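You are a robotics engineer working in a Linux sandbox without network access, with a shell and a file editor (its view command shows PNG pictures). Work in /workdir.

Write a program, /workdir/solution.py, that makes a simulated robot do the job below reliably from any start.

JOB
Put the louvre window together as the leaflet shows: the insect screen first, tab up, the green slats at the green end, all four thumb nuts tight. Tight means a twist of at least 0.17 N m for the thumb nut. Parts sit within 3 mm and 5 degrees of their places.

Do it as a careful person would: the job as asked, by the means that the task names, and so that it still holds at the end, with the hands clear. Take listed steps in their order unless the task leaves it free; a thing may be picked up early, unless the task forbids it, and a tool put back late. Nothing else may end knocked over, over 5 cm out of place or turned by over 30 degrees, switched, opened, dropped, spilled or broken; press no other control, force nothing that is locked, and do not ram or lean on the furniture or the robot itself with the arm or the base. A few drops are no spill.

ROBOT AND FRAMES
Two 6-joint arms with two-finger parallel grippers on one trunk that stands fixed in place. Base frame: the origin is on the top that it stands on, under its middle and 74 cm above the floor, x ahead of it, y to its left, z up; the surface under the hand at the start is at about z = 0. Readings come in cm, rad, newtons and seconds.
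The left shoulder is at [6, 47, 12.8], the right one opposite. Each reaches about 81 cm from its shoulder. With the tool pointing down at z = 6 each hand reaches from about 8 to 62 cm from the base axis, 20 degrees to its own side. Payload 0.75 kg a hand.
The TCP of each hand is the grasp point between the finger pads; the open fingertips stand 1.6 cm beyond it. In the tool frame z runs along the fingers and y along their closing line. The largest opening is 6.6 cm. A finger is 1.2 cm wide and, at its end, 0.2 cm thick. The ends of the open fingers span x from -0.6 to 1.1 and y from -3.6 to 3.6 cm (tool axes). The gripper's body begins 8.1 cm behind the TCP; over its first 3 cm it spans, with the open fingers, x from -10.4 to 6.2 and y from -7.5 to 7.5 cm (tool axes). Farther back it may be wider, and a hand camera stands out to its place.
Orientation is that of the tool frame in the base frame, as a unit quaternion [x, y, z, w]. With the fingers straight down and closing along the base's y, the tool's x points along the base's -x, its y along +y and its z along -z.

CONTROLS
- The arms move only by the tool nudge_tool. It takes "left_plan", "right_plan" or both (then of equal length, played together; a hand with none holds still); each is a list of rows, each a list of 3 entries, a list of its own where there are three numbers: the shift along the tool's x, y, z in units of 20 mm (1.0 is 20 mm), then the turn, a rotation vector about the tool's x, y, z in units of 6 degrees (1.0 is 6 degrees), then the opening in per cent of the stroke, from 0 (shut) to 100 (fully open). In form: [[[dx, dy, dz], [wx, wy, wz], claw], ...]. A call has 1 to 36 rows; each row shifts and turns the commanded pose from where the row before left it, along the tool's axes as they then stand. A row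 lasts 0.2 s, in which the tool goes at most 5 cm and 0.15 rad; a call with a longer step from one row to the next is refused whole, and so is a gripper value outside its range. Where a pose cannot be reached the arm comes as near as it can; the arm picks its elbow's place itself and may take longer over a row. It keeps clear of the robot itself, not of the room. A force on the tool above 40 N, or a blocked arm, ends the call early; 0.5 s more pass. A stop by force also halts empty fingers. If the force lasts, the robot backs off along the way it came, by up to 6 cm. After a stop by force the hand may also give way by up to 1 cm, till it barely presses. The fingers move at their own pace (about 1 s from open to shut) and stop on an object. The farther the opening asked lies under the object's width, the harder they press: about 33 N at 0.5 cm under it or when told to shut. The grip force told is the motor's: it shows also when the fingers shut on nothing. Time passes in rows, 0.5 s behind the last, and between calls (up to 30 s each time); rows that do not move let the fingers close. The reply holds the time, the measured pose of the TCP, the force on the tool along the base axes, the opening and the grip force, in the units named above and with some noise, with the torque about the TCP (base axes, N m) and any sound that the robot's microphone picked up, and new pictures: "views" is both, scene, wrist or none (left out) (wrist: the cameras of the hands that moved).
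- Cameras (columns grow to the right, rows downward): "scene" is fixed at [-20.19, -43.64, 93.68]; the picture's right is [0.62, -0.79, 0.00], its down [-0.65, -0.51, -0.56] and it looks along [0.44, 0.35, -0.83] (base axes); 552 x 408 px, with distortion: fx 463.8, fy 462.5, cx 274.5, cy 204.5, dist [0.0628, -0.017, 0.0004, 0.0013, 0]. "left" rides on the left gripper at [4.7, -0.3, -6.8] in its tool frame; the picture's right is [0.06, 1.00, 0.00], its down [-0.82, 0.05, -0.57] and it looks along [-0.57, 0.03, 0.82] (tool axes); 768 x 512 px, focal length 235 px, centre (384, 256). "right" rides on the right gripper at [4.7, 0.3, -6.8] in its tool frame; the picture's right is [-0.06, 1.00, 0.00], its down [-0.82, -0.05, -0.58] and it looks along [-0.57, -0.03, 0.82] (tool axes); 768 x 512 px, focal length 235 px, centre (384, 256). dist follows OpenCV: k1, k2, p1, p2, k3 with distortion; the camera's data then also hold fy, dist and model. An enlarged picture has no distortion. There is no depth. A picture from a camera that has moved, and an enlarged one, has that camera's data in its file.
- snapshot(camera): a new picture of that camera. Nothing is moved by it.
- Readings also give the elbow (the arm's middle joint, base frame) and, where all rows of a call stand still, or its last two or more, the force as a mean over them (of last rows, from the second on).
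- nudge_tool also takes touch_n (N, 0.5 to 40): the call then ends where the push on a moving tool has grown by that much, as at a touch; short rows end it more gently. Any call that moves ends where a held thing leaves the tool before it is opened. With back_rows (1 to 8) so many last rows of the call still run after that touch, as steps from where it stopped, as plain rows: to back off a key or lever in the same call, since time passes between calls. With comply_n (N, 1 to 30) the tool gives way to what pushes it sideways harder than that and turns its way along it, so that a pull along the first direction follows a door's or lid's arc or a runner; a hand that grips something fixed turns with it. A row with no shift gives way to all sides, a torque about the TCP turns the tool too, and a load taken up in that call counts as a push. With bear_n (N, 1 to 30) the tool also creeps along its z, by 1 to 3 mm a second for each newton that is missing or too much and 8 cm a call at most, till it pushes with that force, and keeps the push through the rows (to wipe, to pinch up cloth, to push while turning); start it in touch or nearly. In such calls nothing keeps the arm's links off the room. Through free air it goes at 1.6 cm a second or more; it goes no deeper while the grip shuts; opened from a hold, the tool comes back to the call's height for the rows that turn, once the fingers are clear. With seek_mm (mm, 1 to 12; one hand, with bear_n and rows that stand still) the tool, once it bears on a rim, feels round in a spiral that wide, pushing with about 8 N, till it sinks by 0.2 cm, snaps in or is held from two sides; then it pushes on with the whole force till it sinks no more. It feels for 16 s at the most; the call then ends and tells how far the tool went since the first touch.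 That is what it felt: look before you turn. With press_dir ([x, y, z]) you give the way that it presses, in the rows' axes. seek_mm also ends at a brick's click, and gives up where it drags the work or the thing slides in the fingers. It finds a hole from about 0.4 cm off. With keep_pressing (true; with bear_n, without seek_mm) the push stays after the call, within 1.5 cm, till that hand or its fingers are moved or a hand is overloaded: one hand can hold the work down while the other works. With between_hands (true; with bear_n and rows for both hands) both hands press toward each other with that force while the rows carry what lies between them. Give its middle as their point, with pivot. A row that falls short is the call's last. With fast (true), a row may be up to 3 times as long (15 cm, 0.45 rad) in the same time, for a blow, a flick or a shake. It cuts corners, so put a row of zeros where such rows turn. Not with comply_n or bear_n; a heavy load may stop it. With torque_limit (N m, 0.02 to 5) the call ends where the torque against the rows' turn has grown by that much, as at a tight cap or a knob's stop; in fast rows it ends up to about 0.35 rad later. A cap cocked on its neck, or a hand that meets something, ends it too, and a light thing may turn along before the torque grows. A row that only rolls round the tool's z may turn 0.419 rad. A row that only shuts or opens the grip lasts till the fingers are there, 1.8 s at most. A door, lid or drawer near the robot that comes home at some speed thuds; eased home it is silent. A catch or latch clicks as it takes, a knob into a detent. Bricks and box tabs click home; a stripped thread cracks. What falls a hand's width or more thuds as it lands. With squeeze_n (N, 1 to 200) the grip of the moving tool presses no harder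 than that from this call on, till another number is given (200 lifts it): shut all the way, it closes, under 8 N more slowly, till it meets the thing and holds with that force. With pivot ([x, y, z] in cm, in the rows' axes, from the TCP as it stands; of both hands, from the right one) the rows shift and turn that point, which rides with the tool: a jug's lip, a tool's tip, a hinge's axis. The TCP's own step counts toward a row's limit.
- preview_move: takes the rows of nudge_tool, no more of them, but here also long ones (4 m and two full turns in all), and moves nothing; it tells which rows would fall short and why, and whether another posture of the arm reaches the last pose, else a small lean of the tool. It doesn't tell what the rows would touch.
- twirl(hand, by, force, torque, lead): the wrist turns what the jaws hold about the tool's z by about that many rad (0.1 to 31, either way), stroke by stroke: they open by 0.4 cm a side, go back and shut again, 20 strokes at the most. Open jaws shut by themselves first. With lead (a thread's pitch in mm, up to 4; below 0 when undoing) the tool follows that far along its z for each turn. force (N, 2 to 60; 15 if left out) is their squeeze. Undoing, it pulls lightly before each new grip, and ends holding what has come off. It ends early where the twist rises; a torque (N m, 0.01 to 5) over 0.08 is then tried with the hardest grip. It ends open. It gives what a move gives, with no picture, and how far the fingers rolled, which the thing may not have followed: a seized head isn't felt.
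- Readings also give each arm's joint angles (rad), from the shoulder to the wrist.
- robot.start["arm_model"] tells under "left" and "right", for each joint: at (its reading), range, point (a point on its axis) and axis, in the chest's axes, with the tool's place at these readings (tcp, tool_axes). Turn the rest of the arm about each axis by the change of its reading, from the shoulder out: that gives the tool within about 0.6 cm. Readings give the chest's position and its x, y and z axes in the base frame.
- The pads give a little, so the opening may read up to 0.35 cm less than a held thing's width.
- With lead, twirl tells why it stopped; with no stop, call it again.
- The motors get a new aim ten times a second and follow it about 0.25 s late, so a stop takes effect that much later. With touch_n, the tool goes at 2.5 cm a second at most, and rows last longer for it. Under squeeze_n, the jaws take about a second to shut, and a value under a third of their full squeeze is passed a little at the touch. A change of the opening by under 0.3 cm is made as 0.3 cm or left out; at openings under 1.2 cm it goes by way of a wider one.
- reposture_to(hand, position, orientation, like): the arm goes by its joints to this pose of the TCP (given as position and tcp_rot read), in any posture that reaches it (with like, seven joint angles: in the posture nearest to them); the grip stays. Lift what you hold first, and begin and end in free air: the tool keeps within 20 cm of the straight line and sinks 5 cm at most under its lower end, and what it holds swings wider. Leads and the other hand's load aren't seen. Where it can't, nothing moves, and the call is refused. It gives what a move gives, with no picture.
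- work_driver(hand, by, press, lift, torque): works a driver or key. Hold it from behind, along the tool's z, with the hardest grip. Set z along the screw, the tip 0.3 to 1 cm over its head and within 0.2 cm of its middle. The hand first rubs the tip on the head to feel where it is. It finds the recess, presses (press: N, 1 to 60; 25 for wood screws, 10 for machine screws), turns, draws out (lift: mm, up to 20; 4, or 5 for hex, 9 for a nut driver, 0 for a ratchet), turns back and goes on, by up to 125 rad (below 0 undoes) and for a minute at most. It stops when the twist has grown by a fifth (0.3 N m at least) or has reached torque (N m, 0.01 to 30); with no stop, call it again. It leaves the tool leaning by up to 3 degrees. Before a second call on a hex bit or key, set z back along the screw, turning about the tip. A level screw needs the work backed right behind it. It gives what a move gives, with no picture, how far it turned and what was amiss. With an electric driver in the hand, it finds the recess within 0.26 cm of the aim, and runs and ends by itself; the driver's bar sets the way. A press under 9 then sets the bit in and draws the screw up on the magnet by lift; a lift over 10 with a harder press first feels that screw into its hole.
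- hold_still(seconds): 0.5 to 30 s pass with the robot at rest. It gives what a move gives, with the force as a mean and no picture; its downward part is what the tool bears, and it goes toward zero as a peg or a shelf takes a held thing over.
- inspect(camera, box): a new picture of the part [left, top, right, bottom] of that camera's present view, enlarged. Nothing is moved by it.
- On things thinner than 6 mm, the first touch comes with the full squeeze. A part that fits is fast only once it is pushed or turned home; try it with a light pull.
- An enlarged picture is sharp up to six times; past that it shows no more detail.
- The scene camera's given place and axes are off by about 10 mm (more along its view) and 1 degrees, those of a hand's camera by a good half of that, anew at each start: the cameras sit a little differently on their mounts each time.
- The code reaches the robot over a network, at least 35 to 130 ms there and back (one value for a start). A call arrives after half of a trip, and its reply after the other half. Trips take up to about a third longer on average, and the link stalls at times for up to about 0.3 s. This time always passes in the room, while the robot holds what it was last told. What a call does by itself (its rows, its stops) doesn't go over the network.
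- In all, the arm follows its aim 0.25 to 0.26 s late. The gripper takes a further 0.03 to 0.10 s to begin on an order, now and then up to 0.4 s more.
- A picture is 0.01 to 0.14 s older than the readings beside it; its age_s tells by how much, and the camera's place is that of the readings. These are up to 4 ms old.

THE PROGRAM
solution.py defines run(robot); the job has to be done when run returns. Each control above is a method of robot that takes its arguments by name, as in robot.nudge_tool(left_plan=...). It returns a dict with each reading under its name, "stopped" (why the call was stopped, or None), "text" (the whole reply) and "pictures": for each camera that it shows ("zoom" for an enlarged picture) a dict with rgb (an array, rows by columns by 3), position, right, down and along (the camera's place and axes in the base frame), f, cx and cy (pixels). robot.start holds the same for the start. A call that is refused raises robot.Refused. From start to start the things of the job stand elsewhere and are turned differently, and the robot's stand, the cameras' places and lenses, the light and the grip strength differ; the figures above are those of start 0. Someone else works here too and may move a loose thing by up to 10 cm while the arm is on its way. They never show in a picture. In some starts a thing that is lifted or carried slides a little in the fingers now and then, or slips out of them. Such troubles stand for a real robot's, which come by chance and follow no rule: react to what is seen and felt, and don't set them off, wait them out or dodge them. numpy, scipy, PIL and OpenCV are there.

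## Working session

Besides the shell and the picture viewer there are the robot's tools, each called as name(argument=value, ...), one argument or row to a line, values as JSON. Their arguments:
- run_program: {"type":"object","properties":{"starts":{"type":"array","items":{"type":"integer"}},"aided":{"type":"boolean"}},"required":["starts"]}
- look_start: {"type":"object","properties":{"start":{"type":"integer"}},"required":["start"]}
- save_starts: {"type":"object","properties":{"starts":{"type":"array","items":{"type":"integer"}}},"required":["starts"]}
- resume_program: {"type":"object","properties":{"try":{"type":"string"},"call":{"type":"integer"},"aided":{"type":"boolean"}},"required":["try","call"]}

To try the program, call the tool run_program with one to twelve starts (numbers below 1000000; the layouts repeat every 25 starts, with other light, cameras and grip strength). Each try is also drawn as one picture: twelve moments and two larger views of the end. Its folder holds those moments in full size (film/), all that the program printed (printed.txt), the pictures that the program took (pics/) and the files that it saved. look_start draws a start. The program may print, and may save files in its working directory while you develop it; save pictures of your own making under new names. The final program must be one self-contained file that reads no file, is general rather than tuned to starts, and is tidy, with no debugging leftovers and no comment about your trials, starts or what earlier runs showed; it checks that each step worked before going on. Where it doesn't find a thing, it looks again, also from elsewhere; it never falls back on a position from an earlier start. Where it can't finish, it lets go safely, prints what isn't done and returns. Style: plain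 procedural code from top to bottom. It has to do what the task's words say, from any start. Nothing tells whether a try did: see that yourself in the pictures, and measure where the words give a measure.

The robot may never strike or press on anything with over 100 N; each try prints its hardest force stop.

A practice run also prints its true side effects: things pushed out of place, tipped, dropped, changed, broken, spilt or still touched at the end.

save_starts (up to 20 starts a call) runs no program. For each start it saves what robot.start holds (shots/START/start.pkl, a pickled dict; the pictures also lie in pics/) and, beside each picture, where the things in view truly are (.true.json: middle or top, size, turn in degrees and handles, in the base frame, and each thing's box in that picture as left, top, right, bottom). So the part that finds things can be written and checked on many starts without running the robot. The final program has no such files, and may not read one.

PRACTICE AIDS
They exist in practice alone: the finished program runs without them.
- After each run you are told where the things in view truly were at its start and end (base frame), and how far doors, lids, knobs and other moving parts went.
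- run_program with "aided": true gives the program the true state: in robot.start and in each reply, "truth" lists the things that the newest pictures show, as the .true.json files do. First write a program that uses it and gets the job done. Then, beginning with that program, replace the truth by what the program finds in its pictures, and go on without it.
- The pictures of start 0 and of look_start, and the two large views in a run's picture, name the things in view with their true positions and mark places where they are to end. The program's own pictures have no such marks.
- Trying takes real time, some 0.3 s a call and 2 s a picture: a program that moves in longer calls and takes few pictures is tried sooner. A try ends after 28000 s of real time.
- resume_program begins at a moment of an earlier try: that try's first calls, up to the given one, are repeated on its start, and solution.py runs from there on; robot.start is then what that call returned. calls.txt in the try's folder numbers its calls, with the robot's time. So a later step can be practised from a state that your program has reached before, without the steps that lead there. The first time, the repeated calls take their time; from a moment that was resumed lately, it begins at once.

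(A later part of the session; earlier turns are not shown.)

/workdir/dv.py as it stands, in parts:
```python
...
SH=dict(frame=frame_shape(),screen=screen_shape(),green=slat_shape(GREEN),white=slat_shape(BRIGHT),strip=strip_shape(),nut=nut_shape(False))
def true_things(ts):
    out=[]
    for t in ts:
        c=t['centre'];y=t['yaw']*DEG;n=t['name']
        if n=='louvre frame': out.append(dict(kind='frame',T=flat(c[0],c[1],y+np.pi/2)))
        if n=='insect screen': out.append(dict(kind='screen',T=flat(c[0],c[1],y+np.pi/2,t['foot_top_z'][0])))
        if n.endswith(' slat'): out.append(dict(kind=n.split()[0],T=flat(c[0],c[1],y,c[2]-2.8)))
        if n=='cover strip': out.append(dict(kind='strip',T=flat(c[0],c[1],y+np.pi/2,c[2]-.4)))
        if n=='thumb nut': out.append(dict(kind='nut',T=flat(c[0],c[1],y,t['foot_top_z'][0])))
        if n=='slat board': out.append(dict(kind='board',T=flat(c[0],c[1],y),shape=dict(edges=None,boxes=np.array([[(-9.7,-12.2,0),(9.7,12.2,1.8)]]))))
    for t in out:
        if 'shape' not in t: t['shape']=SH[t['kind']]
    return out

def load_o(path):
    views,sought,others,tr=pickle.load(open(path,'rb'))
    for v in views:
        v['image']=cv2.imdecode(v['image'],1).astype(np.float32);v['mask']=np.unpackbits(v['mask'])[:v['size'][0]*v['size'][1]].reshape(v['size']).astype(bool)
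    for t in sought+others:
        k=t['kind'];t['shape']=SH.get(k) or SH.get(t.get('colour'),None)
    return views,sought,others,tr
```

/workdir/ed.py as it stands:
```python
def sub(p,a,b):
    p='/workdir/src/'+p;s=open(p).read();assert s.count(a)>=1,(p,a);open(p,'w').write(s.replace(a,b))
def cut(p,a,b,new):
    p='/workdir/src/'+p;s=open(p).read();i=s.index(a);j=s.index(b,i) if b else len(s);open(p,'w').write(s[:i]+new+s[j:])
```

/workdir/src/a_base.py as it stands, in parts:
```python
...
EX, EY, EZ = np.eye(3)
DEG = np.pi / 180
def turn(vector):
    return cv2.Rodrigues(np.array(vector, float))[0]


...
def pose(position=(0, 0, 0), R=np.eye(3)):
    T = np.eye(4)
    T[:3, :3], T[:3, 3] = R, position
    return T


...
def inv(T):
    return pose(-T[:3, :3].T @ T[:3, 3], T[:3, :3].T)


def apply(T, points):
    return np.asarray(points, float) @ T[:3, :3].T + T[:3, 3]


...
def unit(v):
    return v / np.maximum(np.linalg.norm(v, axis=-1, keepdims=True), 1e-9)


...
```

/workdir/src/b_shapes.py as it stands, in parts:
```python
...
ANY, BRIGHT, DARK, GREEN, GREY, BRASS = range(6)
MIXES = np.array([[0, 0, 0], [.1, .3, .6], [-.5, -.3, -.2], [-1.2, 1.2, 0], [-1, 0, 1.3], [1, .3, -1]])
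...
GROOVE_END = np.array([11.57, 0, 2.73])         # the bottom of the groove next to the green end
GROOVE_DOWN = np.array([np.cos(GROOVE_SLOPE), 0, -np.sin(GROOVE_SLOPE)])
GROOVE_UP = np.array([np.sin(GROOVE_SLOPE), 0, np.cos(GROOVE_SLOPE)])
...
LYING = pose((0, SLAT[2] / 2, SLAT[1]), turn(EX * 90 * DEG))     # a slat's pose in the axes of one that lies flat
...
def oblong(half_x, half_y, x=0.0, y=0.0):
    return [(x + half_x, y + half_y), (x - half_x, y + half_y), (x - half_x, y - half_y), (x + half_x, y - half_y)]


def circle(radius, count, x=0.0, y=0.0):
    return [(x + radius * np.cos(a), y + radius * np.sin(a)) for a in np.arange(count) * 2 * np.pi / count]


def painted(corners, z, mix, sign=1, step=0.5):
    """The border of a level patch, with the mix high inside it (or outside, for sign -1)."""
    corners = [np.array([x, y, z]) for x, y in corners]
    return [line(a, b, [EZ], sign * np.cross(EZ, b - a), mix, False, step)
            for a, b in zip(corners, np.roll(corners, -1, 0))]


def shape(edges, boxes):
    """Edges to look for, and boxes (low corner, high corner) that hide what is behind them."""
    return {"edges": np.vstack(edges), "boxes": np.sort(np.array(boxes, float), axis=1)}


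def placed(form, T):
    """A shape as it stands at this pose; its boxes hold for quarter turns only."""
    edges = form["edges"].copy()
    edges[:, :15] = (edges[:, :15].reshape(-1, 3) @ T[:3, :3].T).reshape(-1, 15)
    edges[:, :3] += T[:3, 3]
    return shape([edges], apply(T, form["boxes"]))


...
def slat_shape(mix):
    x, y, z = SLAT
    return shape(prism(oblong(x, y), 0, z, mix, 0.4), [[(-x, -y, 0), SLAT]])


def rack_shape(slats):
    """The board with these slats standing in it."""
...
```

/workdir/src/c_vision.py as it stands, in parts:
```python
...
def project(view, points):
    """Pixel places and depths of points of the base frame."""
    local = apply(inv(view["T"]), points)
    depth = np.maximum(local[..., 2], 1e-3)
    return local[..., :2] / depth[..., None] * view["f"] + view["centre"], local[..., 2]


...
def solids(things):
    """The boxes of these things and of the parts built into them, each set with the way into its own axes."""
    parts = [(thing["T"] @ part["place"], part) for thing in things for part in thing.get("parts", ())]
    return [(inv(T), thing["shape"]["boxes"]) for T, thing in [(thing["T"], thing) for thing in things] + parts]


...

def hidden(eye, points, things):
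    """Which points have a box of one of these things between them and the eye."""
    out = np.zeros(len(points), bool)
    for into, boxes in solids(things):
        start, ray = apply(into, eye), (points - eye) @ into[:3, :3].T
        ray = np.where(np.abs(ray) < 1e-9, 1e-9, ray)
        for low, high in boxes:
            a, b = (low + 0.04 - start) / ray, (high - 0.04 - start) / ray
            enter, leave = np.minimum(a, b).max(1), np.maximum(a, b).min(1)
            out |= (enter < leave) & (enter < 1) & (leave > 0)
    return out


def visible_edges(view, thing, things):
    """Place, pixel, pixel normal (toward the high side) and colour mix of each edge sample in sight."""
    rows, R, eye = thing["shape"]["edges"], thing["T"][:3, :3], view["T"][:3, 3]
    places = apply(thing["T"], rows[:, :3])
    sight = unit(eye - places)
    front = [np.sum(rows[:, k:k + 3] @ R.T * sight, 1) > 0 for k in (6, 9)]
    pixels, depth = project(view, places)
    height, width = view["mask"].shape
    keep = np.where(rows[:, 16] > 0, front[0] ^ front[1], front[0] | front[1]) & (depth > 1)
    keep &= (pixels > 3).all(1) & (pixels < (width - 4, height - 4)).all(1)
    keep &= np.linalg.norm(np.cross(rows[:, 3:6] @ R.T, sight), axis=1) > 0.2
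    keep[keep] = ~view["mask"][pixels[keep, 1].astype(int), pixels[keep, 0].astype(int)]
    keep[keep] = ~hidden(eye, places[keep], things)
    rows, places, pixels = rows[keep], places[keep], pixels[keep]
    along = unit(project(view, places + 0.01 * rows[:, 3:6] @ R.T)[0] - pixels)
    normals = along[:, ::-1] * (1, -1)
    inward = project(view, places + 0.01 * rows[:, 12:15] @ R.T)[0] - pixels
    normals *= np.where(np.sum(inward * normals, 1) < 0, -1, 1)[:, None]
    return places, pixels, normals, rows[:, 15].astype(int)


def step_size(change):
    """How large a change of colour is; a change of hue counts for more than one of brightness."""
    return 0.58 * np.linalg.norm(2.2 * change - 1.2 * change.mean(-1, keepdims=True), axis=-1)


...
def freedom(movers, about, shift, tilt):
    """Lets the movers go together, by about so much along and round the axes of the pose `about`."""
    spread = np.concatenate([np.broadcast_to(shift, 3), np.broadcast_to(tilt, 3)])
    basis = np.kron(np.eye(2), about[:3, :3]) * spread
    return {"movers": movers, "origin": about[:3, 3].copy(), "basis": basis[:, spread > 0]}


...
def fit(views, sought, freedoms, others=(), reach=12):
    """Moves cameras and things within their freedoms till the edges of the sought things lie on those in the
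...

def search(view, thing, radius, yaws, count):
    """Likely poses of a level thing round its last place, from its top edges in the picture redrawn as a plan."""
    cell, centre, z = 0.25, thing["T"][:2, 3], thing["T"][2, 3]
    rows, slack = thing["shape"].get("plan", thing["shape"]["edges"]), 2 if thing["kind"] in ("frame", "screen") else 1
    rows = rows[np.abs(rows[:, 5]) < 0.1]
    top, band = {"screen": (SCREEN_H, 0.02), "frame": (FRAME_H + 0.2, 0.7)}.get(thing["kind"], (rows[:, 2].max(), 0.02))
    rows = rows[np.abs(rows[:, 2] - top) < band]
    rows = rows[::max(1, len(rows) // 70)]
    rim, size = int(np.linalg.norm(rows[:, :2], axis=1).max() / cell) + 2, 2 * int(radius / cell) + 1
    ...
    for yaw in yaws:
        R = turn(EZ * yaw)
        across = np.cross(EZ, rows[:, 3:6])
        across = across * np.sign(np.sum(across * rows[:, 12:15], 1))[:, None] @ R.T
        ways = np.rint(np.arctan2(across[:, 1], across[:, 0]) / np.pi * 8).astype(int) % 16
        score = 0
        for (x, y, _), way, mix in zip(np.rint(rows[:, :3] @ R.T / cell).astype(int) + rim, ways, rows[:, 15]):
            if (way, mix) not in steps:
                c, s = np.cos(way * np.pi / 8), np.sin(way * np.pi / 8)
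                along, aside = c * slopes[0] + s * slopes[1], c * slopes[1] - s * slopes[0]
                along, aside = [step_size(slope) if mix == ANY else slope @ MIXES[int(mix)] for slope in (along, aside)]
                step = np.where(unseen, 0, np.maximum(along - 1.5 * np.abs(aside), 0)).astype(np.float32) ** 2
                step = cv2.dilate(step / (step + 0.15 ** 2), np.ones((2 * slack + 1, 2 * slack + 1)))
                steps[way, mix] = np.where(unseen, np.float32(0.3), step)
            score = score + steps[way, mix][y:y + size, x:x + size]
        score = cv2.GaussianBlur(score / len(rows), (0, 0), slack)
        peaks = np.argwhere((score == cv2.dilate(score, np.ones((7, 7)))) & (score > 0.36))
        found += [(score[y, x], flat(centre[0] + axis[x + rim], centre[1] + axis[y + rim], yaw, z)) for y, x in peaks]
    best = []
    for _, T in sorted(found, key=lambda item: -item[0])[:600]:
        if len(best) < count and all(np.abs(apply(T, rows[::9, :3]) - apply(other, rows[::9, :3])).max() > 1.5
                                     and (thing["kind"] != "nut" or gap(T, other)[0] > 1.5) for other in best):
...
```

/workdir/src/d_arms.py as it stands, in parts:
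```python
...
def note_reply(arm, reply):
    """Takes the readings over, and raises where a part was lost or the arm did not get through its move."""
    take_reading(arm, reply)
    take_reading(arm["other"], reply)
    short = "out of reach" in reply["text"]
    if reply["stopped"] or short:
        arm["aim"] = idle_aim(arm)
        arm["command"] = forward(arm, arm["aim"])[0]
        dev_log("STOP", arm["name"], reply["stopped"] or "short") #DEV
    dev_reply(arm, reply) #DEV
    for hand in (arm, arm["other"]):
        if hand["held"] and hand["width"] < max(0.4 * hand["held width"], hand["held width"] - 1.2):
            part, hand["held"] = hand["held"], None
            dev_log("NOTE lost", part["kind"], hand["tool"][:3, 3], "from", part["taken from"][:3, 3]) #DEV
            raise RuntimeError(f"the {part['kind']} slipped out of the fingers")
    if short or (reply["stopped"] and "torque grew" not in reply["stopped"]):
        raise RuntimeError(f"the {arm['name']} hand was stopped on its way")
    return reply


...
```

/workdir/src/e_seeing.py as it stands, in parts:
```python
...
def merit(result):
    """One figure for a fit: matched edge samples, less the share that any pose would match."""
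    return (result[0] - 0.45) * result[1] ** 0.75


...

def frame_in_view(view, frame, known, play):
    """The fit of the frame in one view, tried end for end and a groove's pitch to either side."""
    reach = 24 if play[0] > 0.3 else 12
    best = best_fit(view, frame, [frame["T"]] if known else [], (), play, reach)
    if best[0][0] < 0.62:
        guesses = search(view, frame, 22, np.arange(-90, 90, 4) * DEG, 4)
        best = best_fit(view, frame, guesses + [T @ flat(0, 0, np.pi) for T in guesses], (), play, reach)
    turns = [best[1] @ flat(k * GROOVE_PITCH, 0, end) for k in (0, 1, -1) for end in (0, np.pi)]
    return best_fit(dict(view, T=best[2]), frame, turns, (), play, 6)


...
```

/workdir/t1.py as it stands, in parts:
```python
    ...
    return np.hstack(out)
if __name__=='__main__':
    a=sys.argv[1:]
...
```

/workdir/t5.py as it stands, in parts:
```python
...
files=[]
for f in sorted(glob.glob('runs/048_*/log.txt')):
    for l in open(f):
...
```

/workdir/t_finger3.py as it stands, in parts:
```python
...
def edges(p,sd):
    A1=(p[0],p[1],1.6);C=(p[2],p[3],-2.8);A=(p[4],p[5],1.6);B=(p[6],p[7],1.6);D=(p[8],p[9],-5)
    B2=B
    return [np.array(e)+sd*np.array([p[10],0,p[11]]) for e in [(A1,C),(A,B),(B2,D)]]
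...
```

```bash
cd /workdir && cp -r src src_bak4 && python3 - <<'EOF'
from ed import *
cut('c_vision.py','def hidden(eye','def visible_edges','''def first_hit(eye, rays, things):
    """How many of their own lengths these rays go before they meet a box of one of these things."""
    out = np.full(len(rays), np.inf)
    for into, boxes in solids(things):
        start, ray = apply(into, eye), rays @ into[:3, :3].T
        ray = np.where(np.abs(ray) < 1e-9, 1e-9, ray)
        for low, high in boxes:
            a, b = (low + 0.04 - start) / ray, (high - 0.04 - start) / ray
            enter, leave = np.minimum(a, b).max(1), np.maximum(a, b).min(1)
            out = np.where((enter < leave) & (leave > 0), np.minimum(out, enter), out)
    return out


''')
sub('c_vision.py','keep[keep] = ~hidden(eye, places[keep], things)','keep[keep] = first_hit(eye, places[keep] - eye, things) >= 1')
open('/workdir/src/c_vision.py','a').write('''

def strange_edges(view, others):
    """At half size: the depth of the known things and the table, and for eight directions the colour steps that
    their edges do not explain."""
    image, eye = cv2.pyrDown(view["image"]), view["T"][:3, 3]
    pixels = 2 * np.indices(image.shape[1::-1]).T.reshape(-1, 2)
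    rays = np.column_stack([(pixels - view["centre"]) / view["f"], np.ones(len(pixels))]) @ view["T"][:3, :3].T
    nearness = np.maximum(1 / first_hit(eye, rays, others), -rays[:, 2] / eye[2]).reshape(image.shape[:2])
    known = cv2.dilate((np.abs(cv2.Laplacian(nearness, -1)) > 1e-6).view(np.uint8), np.ones((3, 3))) > 0
    masked = view["mask"][::2, ::2] | (np.pad(np.zeros(np.subtract(known.shape, 2)), 1, constant_values=1) > 0)
    slopes = [cv2.Sobel(image, -1, *order) / 4 / (image.mean(2, keepdims=True) + 30) for order in ((1, 0), (0, 1))]
    steps = []
    for way in np.arange(8) * np.pi / 8:
        along = step_size(np.cos(way) * slopes[0] + np.sin(way) * slopes[1])
        aside = step_size(np.cos(way) * slopes[1] - np.sin(way) * slopes[0])
        step = np.maximum(along - 2 * aside, 0) ** 2
        steps.append(np.where(masked, 0.3, step / (step + 0.15 ** 2) * np.where(known, 0.4, 1)).astype(np.float32))
    return 1 / np.maximum(nearness, 1e-3), steps


def search_fallen(views, thing, others, centre, count):
    """Likely poses of a plate that lies, leans or stands anywhere round a place: a swarm of poses is bred toward
    those whose outline runs along unexplained edges."""
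    rng, (half_x, half_y, top) = np.random.default_rng(0), thing["shape"]["boxes"][0, 1]
    outline = np.vstack(painted(oblong(half_x, half_y), top, ANY, step=(half_x + half_y) / 9)).astype(np.float32)
    maps, size = [strange_edges(view, others) for view in views], 60000
    spins = Rotation.from_euler("xyz", np.column_stack([
        rng.uniform(-1.7, 1.7, size) * rng.integers(0, 2, size), rng.normal(0, 0.15, size), rng.uniform(0, np.pi, size)]))
    places = np.append(centre[:2], 0) + rng.normal(0, 7, (size, 3)) * (1, 1, 0) + np.outer(rng.uniform(0, 3, size) ** 2, EZ)
    for blur, kept in ((4, 3000), (3, 1500), (3, 800), (2, 500), (2, 300), (1, 200), (1, 100), (1, 100)):
        R = spins.as_matrix().astype(np.float32)
        points = (R @ outline[:, :3].T).swapaxes(1, 2)
        places[:, 2] = np.maximum(places[:, 2], -points[..., 2].min(1))
        points, ways, score = points + places[:, None].astype(np.float32), (R @ outline[:, 3:6].T).swapaxes(1, 2), 0
        for view, (depths, steps) in zip(views, maps):
            steps = np.array([cv2.GaussianBlur(cv2.dilate(step, np.ones((2 * blur - 1,) * 2)), (0, 0), blur / 2) for step in steps])
            pixels, depth = project(view, points)
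            run = project(view, points + 0.1 * ways)[0] - pixels
            way = np.rint(np.arctan2(run[..., 0], -run[..., 1]) * 8 / np.pi).astype(int) % 8
            x, y = np.clip(np.rint(pixels / 2), 0, np.array(depths.shape[::-1]) - 1).astype(int).transpose(2, 0, 1)
            worth = np.where(depth > depths[y, x] + 1, 0, steps[way, y, x] - 0.3)
            score = score + (worth * np.linalg.norm(run, axis=2) * depth).sum(1)
        order = np.argsort(-score)
        cells = np.rint(np.column_stack([places / 2, np.abs(R[:, :, 2]) * 2, np.abs(R[:, :2, 0]) * 3]))[order]
        _, first = np.unique(cells, axis=0, return_index=True)
        parents = order[np.sort(first)[:kept]]
        best = [pose(places[k], spins[k].as_matrix()) for k in parents[:count]]
        brood = np.tile(parents, 12000 // len(parents))
        change = rng.normal(0, blur, (len(brood), 6)) * (np.arange(len(brood)) >= len(parents))[:, None]
        change *= rng.uniform(0, 1, change.shape) < 0.5
        places = places[brood] + spins[brood].apply(change[:, :3] * (0.5, 0.25, 0.25))
        spins = spins[brood] * Rotation.from_rotvec(change[:, 3:] * (0.4 / half_y, 0.2 / half_x, 0.2 / half_x))
    return best
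''')
EOF
cat > t9.py <<'EOF'
import sys
exec(open('/workdir/dv.py').read())
exec(open('/workdir/src/e_seeing.py').read().split('def frame_in_view')[0])
def case(path):
    views,sought,others,tr=load_o(path)
    log=open(path.split('/o/')[0]+'/log.txt').read().split('\n');call=int(path.split('/')[-1][:4])
    drops=[l for l in log if ('DROP' in l or 'NOTE lost' in l) and int(l[:4])<=call]
    kind=sought[0]['kind'] if sought else ('slat' if len(others)==2 else None)
    if not tr or kind is None: return
    fr=[o for o in others if o['kind']=='frame'][0];fr['parts']=[]
    name={'slat':' slat','strip':'cover strip','screen':'insect screen'}[kind]
    cands=[t for t in tr if t['name'].endswith(name)];mix=ANY
    if kind=='slat':
        rk=[o for o in others if o['kind']=='rack']
        if not rk: return
        rk=rk[0];st=[];loose=[]
        for t in cands:
            c=np.array(t['centre']);l=apply(inv(rk['T']),c);f=apply(inv(fr['T']),c)
            if abs(c[2]-3.3)<.06 and t['tilt']<2 and abs(l[0])<1.2: st.append(dict(number=int(round(l[1]/4.2+2.5)),mix=ANY))
            elif abs(c[2]-4.8)<.15 and abs(f[1])<1.5 and abs(f[0])<12 and 35<t['tilt']<45:
                k=int(round((9.77-f[0])/3.9));fr['parts'].append(dict(place=pose(GROOVE_END-k*3.9*EX,np.column_stack([EY,-GROOVE_UP,-GROOVE_DOWN])),shape=slat_shape(ANY)))
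            else: loose.append(t)
        if len(loose)!=1: return
        rk['shape']=rack_shape(st);cands=loose;mix=GREEN if 'green' in loose[0]['name'] else ANY
        thing=dict(kind='slat',shape=placed(slat_shape(mix),LYING))
    else: thing=dict(kind=kind,shape=SH[kind])
    a=[v['T'][:3,3]+30*(v['T'][:3,:3]@turn(EX*-0.26)[:,2]) for v in views]
    # centre looked at: crossing of the two sight lines
    cs=[]
    for v in views:
        t=v['tool'];d=turn(EZ*0)@t[:3,:3]@np.array([-np.sin(20*DEG),0,np.cos(20*DEG)]);e=apply(t,(4.7,0,-6.8));cs.append(e+d*(2-e[2])/d[2])
    centre=np.mean(cs,0)
    t=min(cands,key=lambda t:np.hypot(*(np.array(t['centre'][:2])-centre[:2]))-(0 if kind!='strip' else 20*(abs(t['centre'][2]-1.6)>.1)))
    return views,thing,others,centre,t
def refine(views,thing,others,guess):
    eyes, trial = [dict(view) for view in views], dict(thing, T=guess)
    for reach, play in ((12, 1.0), (6, 0.5)):
        freedoms = [freedom([trial], trial["T"], 0.7 * play, np.array([10, 4, 3]) * DEG * play)]
        freedoms += [freedom([eye], eye["tool"], 0.1 * play, 0.2 * DEG * play) for eye in eyes]
        result = fit(eyes, [trial], freedoms, others, reach)[0]
    return result,trial['T']
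if __name__=='__main__':
    paths=sorted(glob.glob('/workdir/runs/*/o/*loc.pkl'));seen=set();part=int(sys.argv[1]);n=0
    for p in paths:
        c=case(p)
        if not c: continue
        views,thing,others,centre,t=c
        key=(tuple(t['centre']),t['tilt'],tuple(np.rint(centre/4)))
        if key in seen: continue
        seen.add(key);n+=1
        if n%2!=part: continue
        t0=time.time();gs=search_fallen(views,thing,others,centre,10);t1=time.time()
        rs=[refine(views,thing,others,g) for g in gs]
        zc=thing['shape']['boxes'][0,1,2]/2+(0.7 if thing['kind']=='screen' else 0)
        err=[np.linalg.norm(apply(T,EZ*zc)-t['centre']) for _,T in rs]
        k=max(range(len(rs)),key=lambda i:merit(rs[i][0]))
        wrong=max([(round(r[0][0],2),r[0][1]) for r,e in zip(rs,err) if e>1.6 and r[0][1]>50],default=None)
        print('OK ' if err[k]<1.6 else 'BAD',p[14:-7].replace('/o/',' ').replace('start',''),thing['kind'],t['centre'],t['tilt'],'d%.0f'%np.hypot(*(centre[:2]-t['centre'][:2])),'%.2f %d'%rs[k][0],'e%.1f'%err[k],'#',k,'wrong',wrong,'%.0fs'%(t1-t0),flush=True)
EOF
(OMP_NUM_THREADS=1 python3 t9.py 0 > /tmp/a0 2>&1 & OMP_NUM_THREADS=1 python3 t9.py 1 > /tmp/a1 2>&1; wait); sort -k2 /tmp/a0 /tmp/a1
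```

```text
                      ~~~~~~~~~~~~~^^^^^^^^^^^^^^^^^^^^^^^^^^^^^^
                      ~~~~~~~~~~~~~^^^^^^^^^^^^^^^^^^^^^^^^^^^^^^
    t0=time.time();gs=search_fallen(views,thing,others,centre,10);t1=time.time()
    t0=time.time();gs=search_fallen(views,thing,others,centre,10);t1=time.time()
  File "/workdir/t9.py", line 52, in <module>
  File "/workdir/t9.py", line 52, in <module>
  File "<string>", line 232, in strange_edges
  File "<string>", line 232, in strange_edges
  File "<string>", line 250, in search_fallen
  File "<string>", line 250, in search_fallen
  File "<string>", line 39, in solids
  File "<string>", line 39, in solids
  File "<string>", line 51, in first_hit
  File "<string>", line 51, in first_hit
TypeError: 'NoneType' object is not subscriptable
TypeError: 'NoneType' object is not subscriptable
Traceback (most recent call last):
Traceback (most recent call last):
BAD 043_8 0144_6 slat [21.0, 21.6, 3.3] 4 d0 0.00 0 e39.4 # 0 wrong None 2s
BAD 046_8 0190_6 slat [22.3, 21.7, 2.0] 90 d1 0.00 0 e39.6 # 0 wrong None 2s
BAD 046_8 0385_9 slat [22.6, 21.2, 2.0] 90 d2 0.09 9 e39.2 # 9 wrong None 2s
```

```bash
cd /workdir && python3 - <<'EOF'
from ed import *
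sub('c_vision.py','''            score = score + (worth * np.linalg.norm(run, axis=2) * depth).sum(1)''','''            score = score + (worth * np.clip(np.linalg.norm(run, axis=2) * depth * 10 / view["f"], 0, 1)).sum(1)''')
s=open('t9.py').read()
s=s.replace("    fr=[o for","    others=[o for o in others if o['kind'] in ('frame','rack')]\n    fr=[o for")
open('t9.py','w').write(s)
EOF
cat > r9.sh <<'EOF'
(OMP_NUM_THREADS=1 python3 t9.py 0 > /tmp/a0 2>&1 & OMP_NUM_THREADS=1 python3 t9.py 1 > /tmp/a1 2>&1; wait); sort -k2 /tmp/a0 /tmp/a1 > /tmp/a
EOF
sh r9.sh; cat /tmp/a
```

```text
OK  043_8 0144_6 slat [21.0, 21.6, 3.3] 4 d0 0.89 126 e0.3 # 8 wrong (np.float64(0.7), 120) 2s
OK  046_8 0190_6 slat [22.3, 21.7, 2.0] 90 d1 0.83 172 e0.4 # 0 wrong (np.float64(0.4), 217) 3s
OK  046_8 0318_8 slat [22.5, 21.3, 2.0] 90 d1 0.81 226 e0.4 # 5 wrong (np.float64(0.27), 204) 3s
OK  046_8 0385_9 slat [22.6, 21.2, 2.0] 90 d2 0.84 214 e0.4 # 2 wrong (np.float64(0.41), 102) 3s
OK  049_10 0077_8 screen [35.6, -30.6, 1.0] 0 d1 0.85 440 e0.4 # 1 wrong (np.float64(0.49), 274) 2s
OK  049_10 0107_2 screen [35.4, -30.5, 1.0] 0 d1 0.83 440 e0.5 # 0 wrong (np.float64(0.5), 276) 2s
OK  049_10 0354_0 strip [32.7, -46.6, 1.6] 0 d0 0.91 344 e0.4 # 0 wrong (np.float64(0.9), 323) 2s
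OK  049_10 0411_0 strip [32.7, -52.6, 1.6] 0 d1 0.92 342 e0.4 # 0 wrong None 2s
OK  049_11 0080_8 screen [27.9, -28.7, 1.0] 0 d2 0.86 443 e0.7 # 3 wrong (np.float64(0.5), 265) 2s
OK  049_11 0324_6 strip [33.6, -41.9, 1.6] 0 d1 0.95 344 e0.7 # 0 wrong (np.float64(0.98), 288) 2s
OK  049_11 0383_6 strip [34.6, -47.6, 1.6] 0 d1 0.95 329 e0.7 # 9 wrong None 2s
OK  049_13 0071_7 screen [25.2, -29.6, 1.0] 0 d9 0.84 369 e0.4 # 1 wrong (np.float64(0.58), 238) 2s
OK  049_13 0101_1 screen [24.9, -29.8, 1.0] 0 d0 0.86 429 e0.3 # 0 wrong (np.float64(0.53), 266) 2s
OK  049_13 0353_9 strip [34.2, -48.5, 1.6] 0 d0 0.88 342 e0.3 # 3 wrong (np.float64(0.96), 271) 2s
OK  049_13 0414_0 strip [34.2, -42.6, 1.6] 0 d0 0.85 342 e0.3 # 3 wrong None 2s
OK  049_4 0080_8 screen [34.8, -25.3, 1.0] 0 d1 0.86 447 e0.2 # 1 wrong (np.float64(0.57), 264) 2s
OK  049_4 0304_2 strip [35.0, -40.8, 1.6] 0 d1 0.94 342 e0.3 # 6 wrong (np.float64(0.93), 344) 2s
OK  049_4 0361_2 strip [31.6, -41.8, 1.6] 0 d6 0.94 323 e0.3 # 1 wrong None 2s
OK  049_5 0080_8 screen [35.2, -28.1, 1.0] 0 d0 0.84 446 e0.2 # 3 wrong (np.float64(0.38), 266) 3s
OK  049_5 0356_4 strip [30.2, -33.8, 0.4] 0 d10 0.93 264 e0.2 # 3 wrong (np.float64(0.55), 301) 2s
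OK  049_5 0380_7 strip [30.2, -33.8, 0.4] 0 d0 0.95 292 e0.3 # 1 wrong (np.float64(0.84), 278) 2s
OK  049_9 0080_8 screen [38.2, -25.6, 1.0] 0 d2 0.84 452 e1.0 # 1 wrong (np.float64(0.64), 231) 2s
OK  049_9 0101_1 screen [30.6, -26.6, 1.0] 0 d9 0.87 401 e1.0 # 1 wrong (np.float64(0.61), 235) 2s
OK  049_9 0378_5 strip [34.7, -34.5, 0.4] 0 d5 0.95 293 e1.1 # 1 wrong (np.float64(0.74), 326) 2s
OK  054_10 0078_8 screen [35.5, -30.9, 1.0] 0 d1 0.86 440 e0.4 # 1 wrong (np.float64(0.46), 300) 2s
OK  054_10 0401_2 strip [30.5, -35.9, 0.4] 0 d10 0.82 284 e0.3 # 2 wrong (np.float64(0.83), 257) 2s
OK  054_10 0429_6 strip [29.4, -35.4, 0.4] 0 d1 0.80 342 e0.4 # 7 wrong (np.float64(0.69), 322) 2s
OK  054_12 0079_8 screen [27.3, -18.1, 5.2] 34 d7 0.88 364 e0.2 # 7 wrong None 2s
OK  054_12 0438_0 strip [32.9, -29.3, 0.4] 0 d11 0.93 272 e0.3 # 0 wrong None 2s
OK  054_5 0078_8 screen [34.8, -28.0, 1.0] 0 d0 0.83 445 e0.2 # 2 wrong (np.float64(0.38), 270) 2s
OK  054_5 0348_4 strip [30.0, -31.4, 0.4] 0 d13 0.85 274 e0.3 # 0 wrong (np.float64(0.52), 266) 3s
OK  054_5 0377_8 strip [29.7, -31.3, 0.4] 0 d0 0.95 298 e0.2 # 9 wrong None 2s
OK  054_9 0078_8 screen [38.1, -25.7, 1.0] 0 d2 0.85 452 e1.0 # 4 wrong (np.float64(0.57), 234) 3s
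OK  054_9 0364_2 strip [37.0, -40.1, 1.6] 0 d1 0.91 302 e1.2 # 2 wrong (np.float64(0.55), 271) 2s
OK  059_77 0126_8 slat [24.8, 21.3, 4.6] 0 d0 0.79 220 e0.5 # 1 wrong (np.float64(0.59), 215) 2s
OK  059_77 0183_8 slat [37.1, 21.4, 3.3] 4 d1 0.90 133 e0.6 # 0 wrong (np.float64(0.55), 145) 2s
OK  059_77 0264_3 slat [28.5, 21.6, 4.6] 0 d1 0.96 225 e0.4 # 6 wrong (np.float64(0.72), 232) 3s
OK  059_77 0320_3 slat [30.2, 21.5, 2.0] 90 d3 0.93 231 e0.5 # 2 wrong (np.float64(0.77), 150) 3s
OK  059_78 0300_6 strip [31.4, -51.8, 1.6] 0 d0 0.92 339 e0.4 # 1 wrong None 2s
OK  059_81 0197_3 slat [24.2, 21.5, 4.6] 0 d1 0.94 225 e0.4 # 6 wrong (np.float64(0.73), 206) 3s
OK  059_81 0255_3 slat [27.3, 14.3, 6.1] 10 d7 0.93 183 e0.4 # 8 wrong (np.float64(0.71), 189) 2s
OK  059_84 0069_7 screen [32.2, -23.8, 1.0] 0 d8 0.88 392 e1.0 # 6 wrong (np.float64(0.56), 219) 2s
OK  059_84 0149_1 slat [28.1, 14.3, 6.1] 10 d8 0.76 213 e0.6 # 5 wrong (np.float64(0.41), 175) 2s
OK  059_84 0155_2 slat [28.1, 14.3, 6.1] 10 d2 0.81 216 e0.6 # 7 wrong (np.float64(0.7), 198) 2s
OK  059_89 0327_1 slat [42.5, 20.7, 4.3] 19 d2 0.95 152 e0.8 # 2 wrong (np.float64(0.69), 176) 3s
BAD 045_8 0214_4 slat [25.2, 21.1, 3.3] 4 d9 0.78 201 e1.7 # 3 wrong (np.float64(0.78), 201) 2s
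BAD 047_8 0502_8 slat [29.5, 21.6, 4.0] 6 d1 0.75 219 e2.5 # 5 wrong (np.float64(0.76), 166) 3s
BAD 047_8 0691_8 slat [35.8, 21.4, 4.6] 0 d0 0.65 165 e28.1 # 7 wrong (np.float64(0.71), 109) 2s
BAD 049_5 0300_2 strip [30.2, -33.8, 0.4] 0 d8 0.93 328 e14.1 # 3 wrong (np.float64(0.96), 288) 2s
BAD 049_9 0321_5 strip [36.2, -38.8, 1.6] 0 d2 0.95 331 e7.1 # 7 wrong (np.float64(0.95), 331) 2s
BAD 054_10 0347_0 strip [30.5, -35.9, 0.4] 0 d11 0.90 318 e17.1 # 1 wrong (np.float64(0.94), 282) 2s
BAD 054_12 0382_0 strip [36.2, -39.9, 1.6] 0 d0 0.95 316 e6.1 # 0 wrong (np.float64(0.98), 282) 2s
BAD 054_5 0293_2 strip [30.0, -31.4, 0.4] 0 d10 0.93 328 e16.5 # 8 wrong (np.float64(0.97), 289) 2s
BAD 054_9 0306_2 strip [36.8, -39.8, 1.6] 0 d1 0.92 331 e6.0 # 8 wrong (np.float64(0.94), 290) 2s
BAD 059_82 0153_3 slat [31.9, 12.3, 6.3] 12 d9 0.30 168 e9.3 # 3 wrong (np.float64(0.3), 184) 3s
BAD 059_82 0159_4 slat [31.9, 12.3, 6.3] 12 d4 0.33 181 e10.4 # 8 wrong (np.float64(0.33), 181) 3s
BAD 059_82 0165_5 slat [31.9, 12.3, 6.3] 12 d10 0.43 165 e36.6 # 4 wrong (np.float64(0.43), 165) 2s
BAD 059_82 0171_6 slat [31.9, 12.3, 6.3] 12 d3 0.00 0 e9.9 # 5 wrong (np.float64(0.29), 218) 2s
BAD 059_82 0189_9 slat [31.9, 12.3, 6.3] 12 d9 0.27 108 e9.1 # 2 wrong (np.float64(0.32), 184) 3s
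BAD 059_82 0207_2 slat [31.9, 12.3, 6.3] 12 d3 0.29 212 e12.1 # 2 wrong (np.float64(0.29), 218) 3s
BAD 059_82 0303_8 slat [31.9, 12.3, 6.3] 12 d4 0.32 182 e10.2 # 7 wrong (np.float64(0.32), 188) 3s
BAD 059_82 0309_9 slat [31.9, 12.3, 6.3] 12 d10 0.40 150 e35.5 # 9 wrong (np.float64(0.4), 150) 2s
BAD 059_84 0161_3 slat [28.1, 14.3, 6.1] 10 d8 0.41 201 e2.7 # 9 wrong (np.float64(0.41), 201) 2s
```

View /workdir/runs/059_start82/o/0159_4loc.jpg

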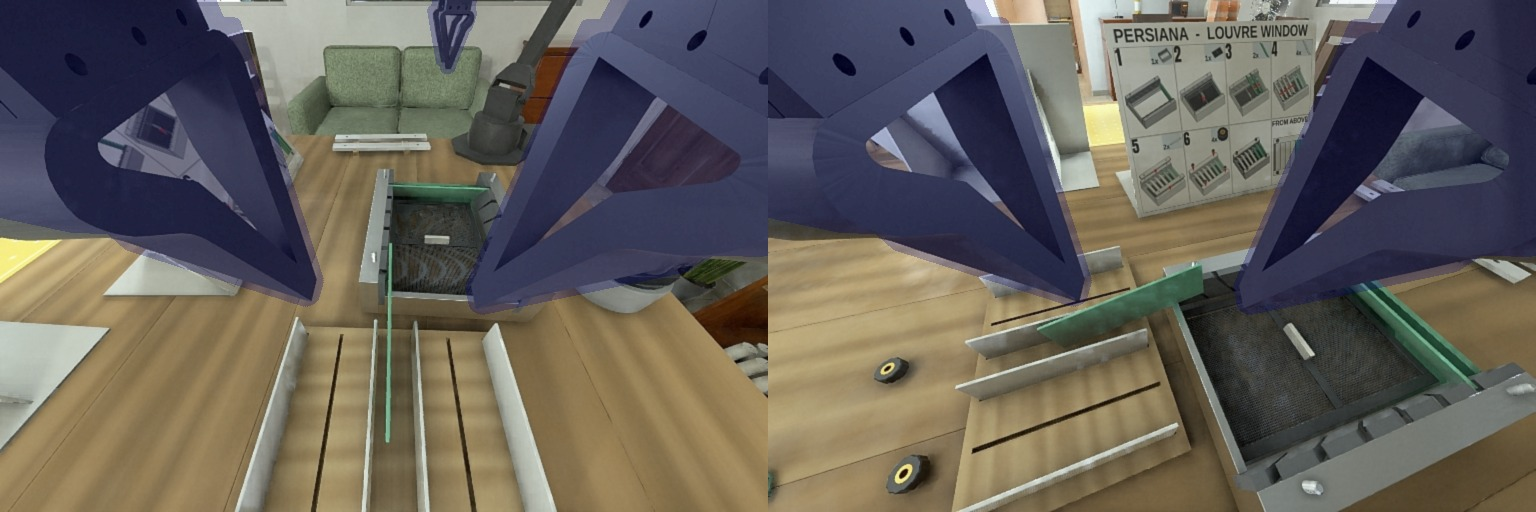

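```bash
cd /workdir && cat > t10.py <<'EOF'
import sys
sys.argv=['x'];__name__='m'
exec(open('/workdir/t9.py').read())
p='/workdir/runs/059_start82/o/0159_4loc.pkl'
views,thing,others,centre,t=case(p)
gs=search_fallen(views,thing,others,centre,5)
ims=[]
for v in views:
    d,st=strange_edges(v,others);im=cv2.resize((np.max(st,0)*255).astype(np.uint8),None,fx=2,fy=2);im=cv2.cvtColor(im,cv2.COLOR_GRAY2BGR)
    for g in gs:
        px=project(v,apply(g,[(x,y,.3) for x,y in oblong(8.7,2.8)]))[0];cv2.polylines(im,[px.astype(np.int32)],True,(0,0,255),1)
    ims.append(im[::-1,::-1])
cv2.imwrite('/tmp/e.jpg',np.hstack(ims))
EOF
python3 t10.py
```

```text
(no output)
```

View /tmp/e.jpg

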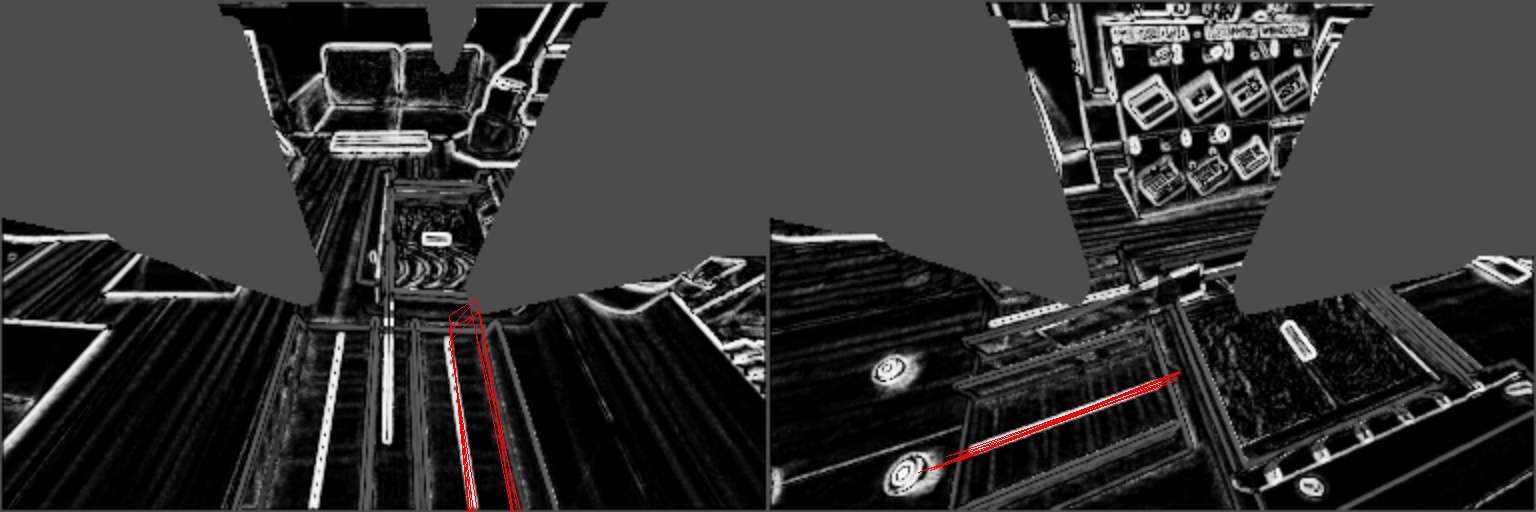

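```bash
cd /workdir && python3 - <<'EOF'
from ed import *
cut('c_vision.py','def strange_edges','    spins = Rotation.from_euler','''def strange_edges(view, others, mix):
    """At half size: the depth of the known things and the table, and for eight directions the colour steps that
    their edges do not explain."""
    image, eye = cv2.pyrDown(view["image"]), view["T"][:3, 3]
    pixels = 2 * np.indices(image.shape[1::-1]).T.reshape(-1, 2)
    rays = np.column_stack([(pixels - view["centre"]) / view["f"], np.ones(len(pixels))]) @ view["T"][:3, :3].T
    nearness = np.maximum(1 / first_hit(eye, rays, others), -rays[:, 2] / eye[2]).reshape(image.shape[:2])
    known = cv2.dilate((np.abs(cv2.Laplacian(nearness, -1)) > 1e-6).view(np.uint8), np.ones((3, 3)))
    for other in others:
        for pixel in visible_edges(view, other, others)[1]:
            cv2.circle(known, np.rint(pixel / 2).astype(int), 3, 1, -1)
    masked = np.pad(view["mask"][2:-2:2, 2:-2:2], 1, constant_values=True)
    slopes = [cv2.Sobel(image, -1, *order) / 4 / (image.mean(2, keepdims=True) + 30) for order in ((1, 0), (0, 1))]
    steps = []
    for way in np.arange(8) * np.pi / 8:
        step = step_across(slopes, way, mix, False)
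        steps.append(np.where(masked, 0.3, step * np.where(known, 0.5, 1)).astype(np.float32))
    return 1 / np.maximum(nearness, 1e-3), steps


def search_fallen(views, thing, others, centre, count):
    """Likely poses of a plate that lies, leans or stands anywhere round a place: a swarm of poses is bred toward
    those whose outline runs along unexplained edges."""
    rng, (half_x, half_y, top) = np.random.default_rng(0), thing["shape"]["boxes"][0, 1]
    outline = np.vstack(painted(oblong(half_x, half_y), top, ANY, step=(half_x + half_y) / 9)).astype(np.float32)
    maps, size = [strange_edges(view, others, int(thing["shape"]["edges"][0, 15])) for view in views], 60000
''')
sub('c_vision.py','''            score = score + (worth * np.clip(np.linalg.norm(run, axis=2) * depth * 10 / view["f"], 0, 1)).sum(1)''','''            breadth = np.abs(np.sum(unit(places - view["T"][:3, 3]) * R[:, :, 2], 1))
            length = np.clip(np.linalg.norm(run, axis=2) * depth * 10 / view["f"], 0, 1)
            score = score + (worth * length).sum(1) * np.minimum(0.5 + 1.5 * breadth, 1)''')
sub('c_vision.py','''def search(view''','''def step_across(slopes, angle, mix, signed=True):
    """The strength (0 to 1) of a colour step across each pixel in this direction, from its slopes along x and y."""
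    c, s = np.cos(angle), np.sin(angle)
    along, aside = c * slopes[0] + s * slopes[1], c * slopes[1] - s * slopes[0]
    along, aside = [step_size(slope) if mix == ANY else slope @ MIXES[mix] for slope in (along, aside)]
    step = np.maximum((along if signed else np.abs(along)) - 1.5 * np.abs(aside), 0).astype(np.float32) ** 2
    return step / (step + 0.15 ** 2)


def search(view''')
cut('c_vision.py','''                c, s = np.cos(way * np.pi / 8)''','''                steps[way, mix] = np.where''','''                step = np.where(unseen, np.float32(0), step_across(slopes, way * np.pi / 8, int(mix)))
                step = cv2.dilate(step, np.ones((2 * slack + 1, 2 * slack + 1)))
''')
EOF
sh r9.sh; grep -c OK /tmp/a; grep "BAD\|slat" /tmp/a | sed 's/np.float64//'
```

```text
54
OK  043_8 0144_6 slat [21.0, 21.6, 3.3] 4 d0 0.89 126 e0.4 # 7 wrong ((0.62), 129) 3s
OK  046_8 0190_6 slat [22.3, 21.7, 2.0] 90 d1 0.83 220 e0.4 # 2 wrong None 2s
OK  046_8 0318_8 slat [22.5, 21.3, 2.0] 90 d1 0.83 218 e0.4 # 3 wrong None 2s
OK  046_8 0385_9 slat [22.6, 21.2, 2.0] 90 d2 0.83 219 e0.5 # 3 wrong None 2s
OK  059_77 0126_8 slat [24.8, 21.3, 4.6] 0 d0 0.79 220 e0.5 # 1 wrong ((0.67), 210) 2s
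OK  059_77 0183_8 slat [37.1, 21.4, 3.3] 4 d1 0.90 133 e0.6 # 7 wrong None 2s
OK  059_77 0264_3 slat [28.5, 21.6, 4.6] 0 d1 0.96 225 e0.4 # 2 wrong ((0.76), 167) 3s
OK  059_77 0320_3 slat [30.2, 21.5, 2.0] 90 d3 0.93 231 e0.5 # 0 wrong ((0.76), 120) 2s
OK  059_81 0197_3 slat [24.2, 21.5, 4.6] 0 d1 0.94 225 e0.4 # 8 wrong ((0.76), 206) 2s
OK  059_81 0255_3 slat [27.3, 14.3, 6.1] 10 d7 0.93 183 e0.4 # 7 wrong ((0.57), 143) 2s
OK  059_82 0153_3 slat [31.9, 12.3, 6.3] 12 d9 0.77 232 e0.8 # 5 wrong ((0.57), 218) 2s
OK  059_82 0159_4 slat [31.9, 12.3, 6.3] 12 d4 0.86 218 e0.8 # 3 wrong ((0.71), 218) 2s
OK  059_82 0165_5 slat [31.9, 12.3, 6.3] 12 d10 0.70 199 e0.9 # 0 wrong ((0.42), 163) 2s
OK  059_82 0171_6 slat [31.9, 12.3, 6.3] 12 d3 0.72 217 e0.9 # 3 wrong ((0.62), 74) 2s
OK  059_82 0189_9 slat [31.9, 12.3, 6.3] 12 d9 0.74 232 e0.8 # 0 wrong ((0.61), 163) 2s
OK  059_82 0207_2 slat [31.9, 12.3, 6.3] 12 d3 0.71 215 e0.9 # 0 wrong ((0.61), 85) 3s
OK  059_82 0303_8 slat [31.9, 12.3, 6.3] 12 d4 0.84 218 e0.9 # 0 wrong ((0.7), 218) 2s
OK  059_82 0309_9 slat [31.9, 12.3, 6.3] 12 d10 0.68 198 e0.9 # 0 wrong ((0.35), 165) 2s
OK  059_84 0149_1 slat [28.1, 14.3, 6.1] 10 d8 0.76 214 e0.6 # 5 wrong None 2s
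OK  059_84 0155_2 slat [28.1, 14.3, 6.1] 10 d2 0.81 216 e0.6 # 6 wrong ((0.7), 198) 2s
OK  059_84 0161_3 slat [28.1, 14.3, 6.1] 10 d8 0.83 161 e0.6 # 5 wrong ((0.62), 157) 2s
OK  059_89 0327_1 slat [42.5, 20.7, 4.3] 19 d2 0.95 150 e0.8 # 6 wrong ((0.65), 185) 2s
BAD 045_8 0214_4 slat [25.2, 21.1, 3.3] 4 d9 0.78 199 e1.7 # 0 wrong ((0.78), 199) 3s
BAD 047_8 0502_8 slat [29.5, 21.6, 4.0] 6 d1 0.75 163 e2.6 # 2 wrong ((0.76), 155) 2s
BAD 047_8 0691_8 slat [35.8, 21.4, 4.6] 0 d0 0.74 142 e25.0 # 3 wrong ((0.74), 142) 3s
BAD 049_5 0300_2 strip [30.2, -33.8, 0.4] 0 d8 0.93 328 e14.1 # 9 wrong ((0.93), 328) 2s
BAD 049_9 0321_5 strip [36.2, -38.8, 1.6] 0 d2 0.95 331 e7.1 # 1 wrong ((0.95), 331) 2s
BAD 054_10 0347_0 strip [30.5, -35.9, 0.4] 0 d11 0.90 318 e17.1 # 8 wrong ((0.94), 282) 2s
BAD 054_12 0382_0 strip [36.2, -39.9, 1.6] 0 d0 0.95 316 e6.1 # 0 wrong ((0.95), 316) 2s
BAD 054_5 0293_2 strip [30.0, -31.4, 0.4] 0 d10 0.93 328 e16.5 # 2 wrong ((0.93), 328) 2s
BAD 054_9 0306_2 strip [36.8, -39.8, 1.6] 0 d1 0.92 331 e6.0 # 5 wrong ((0.94), 290) 2s
```

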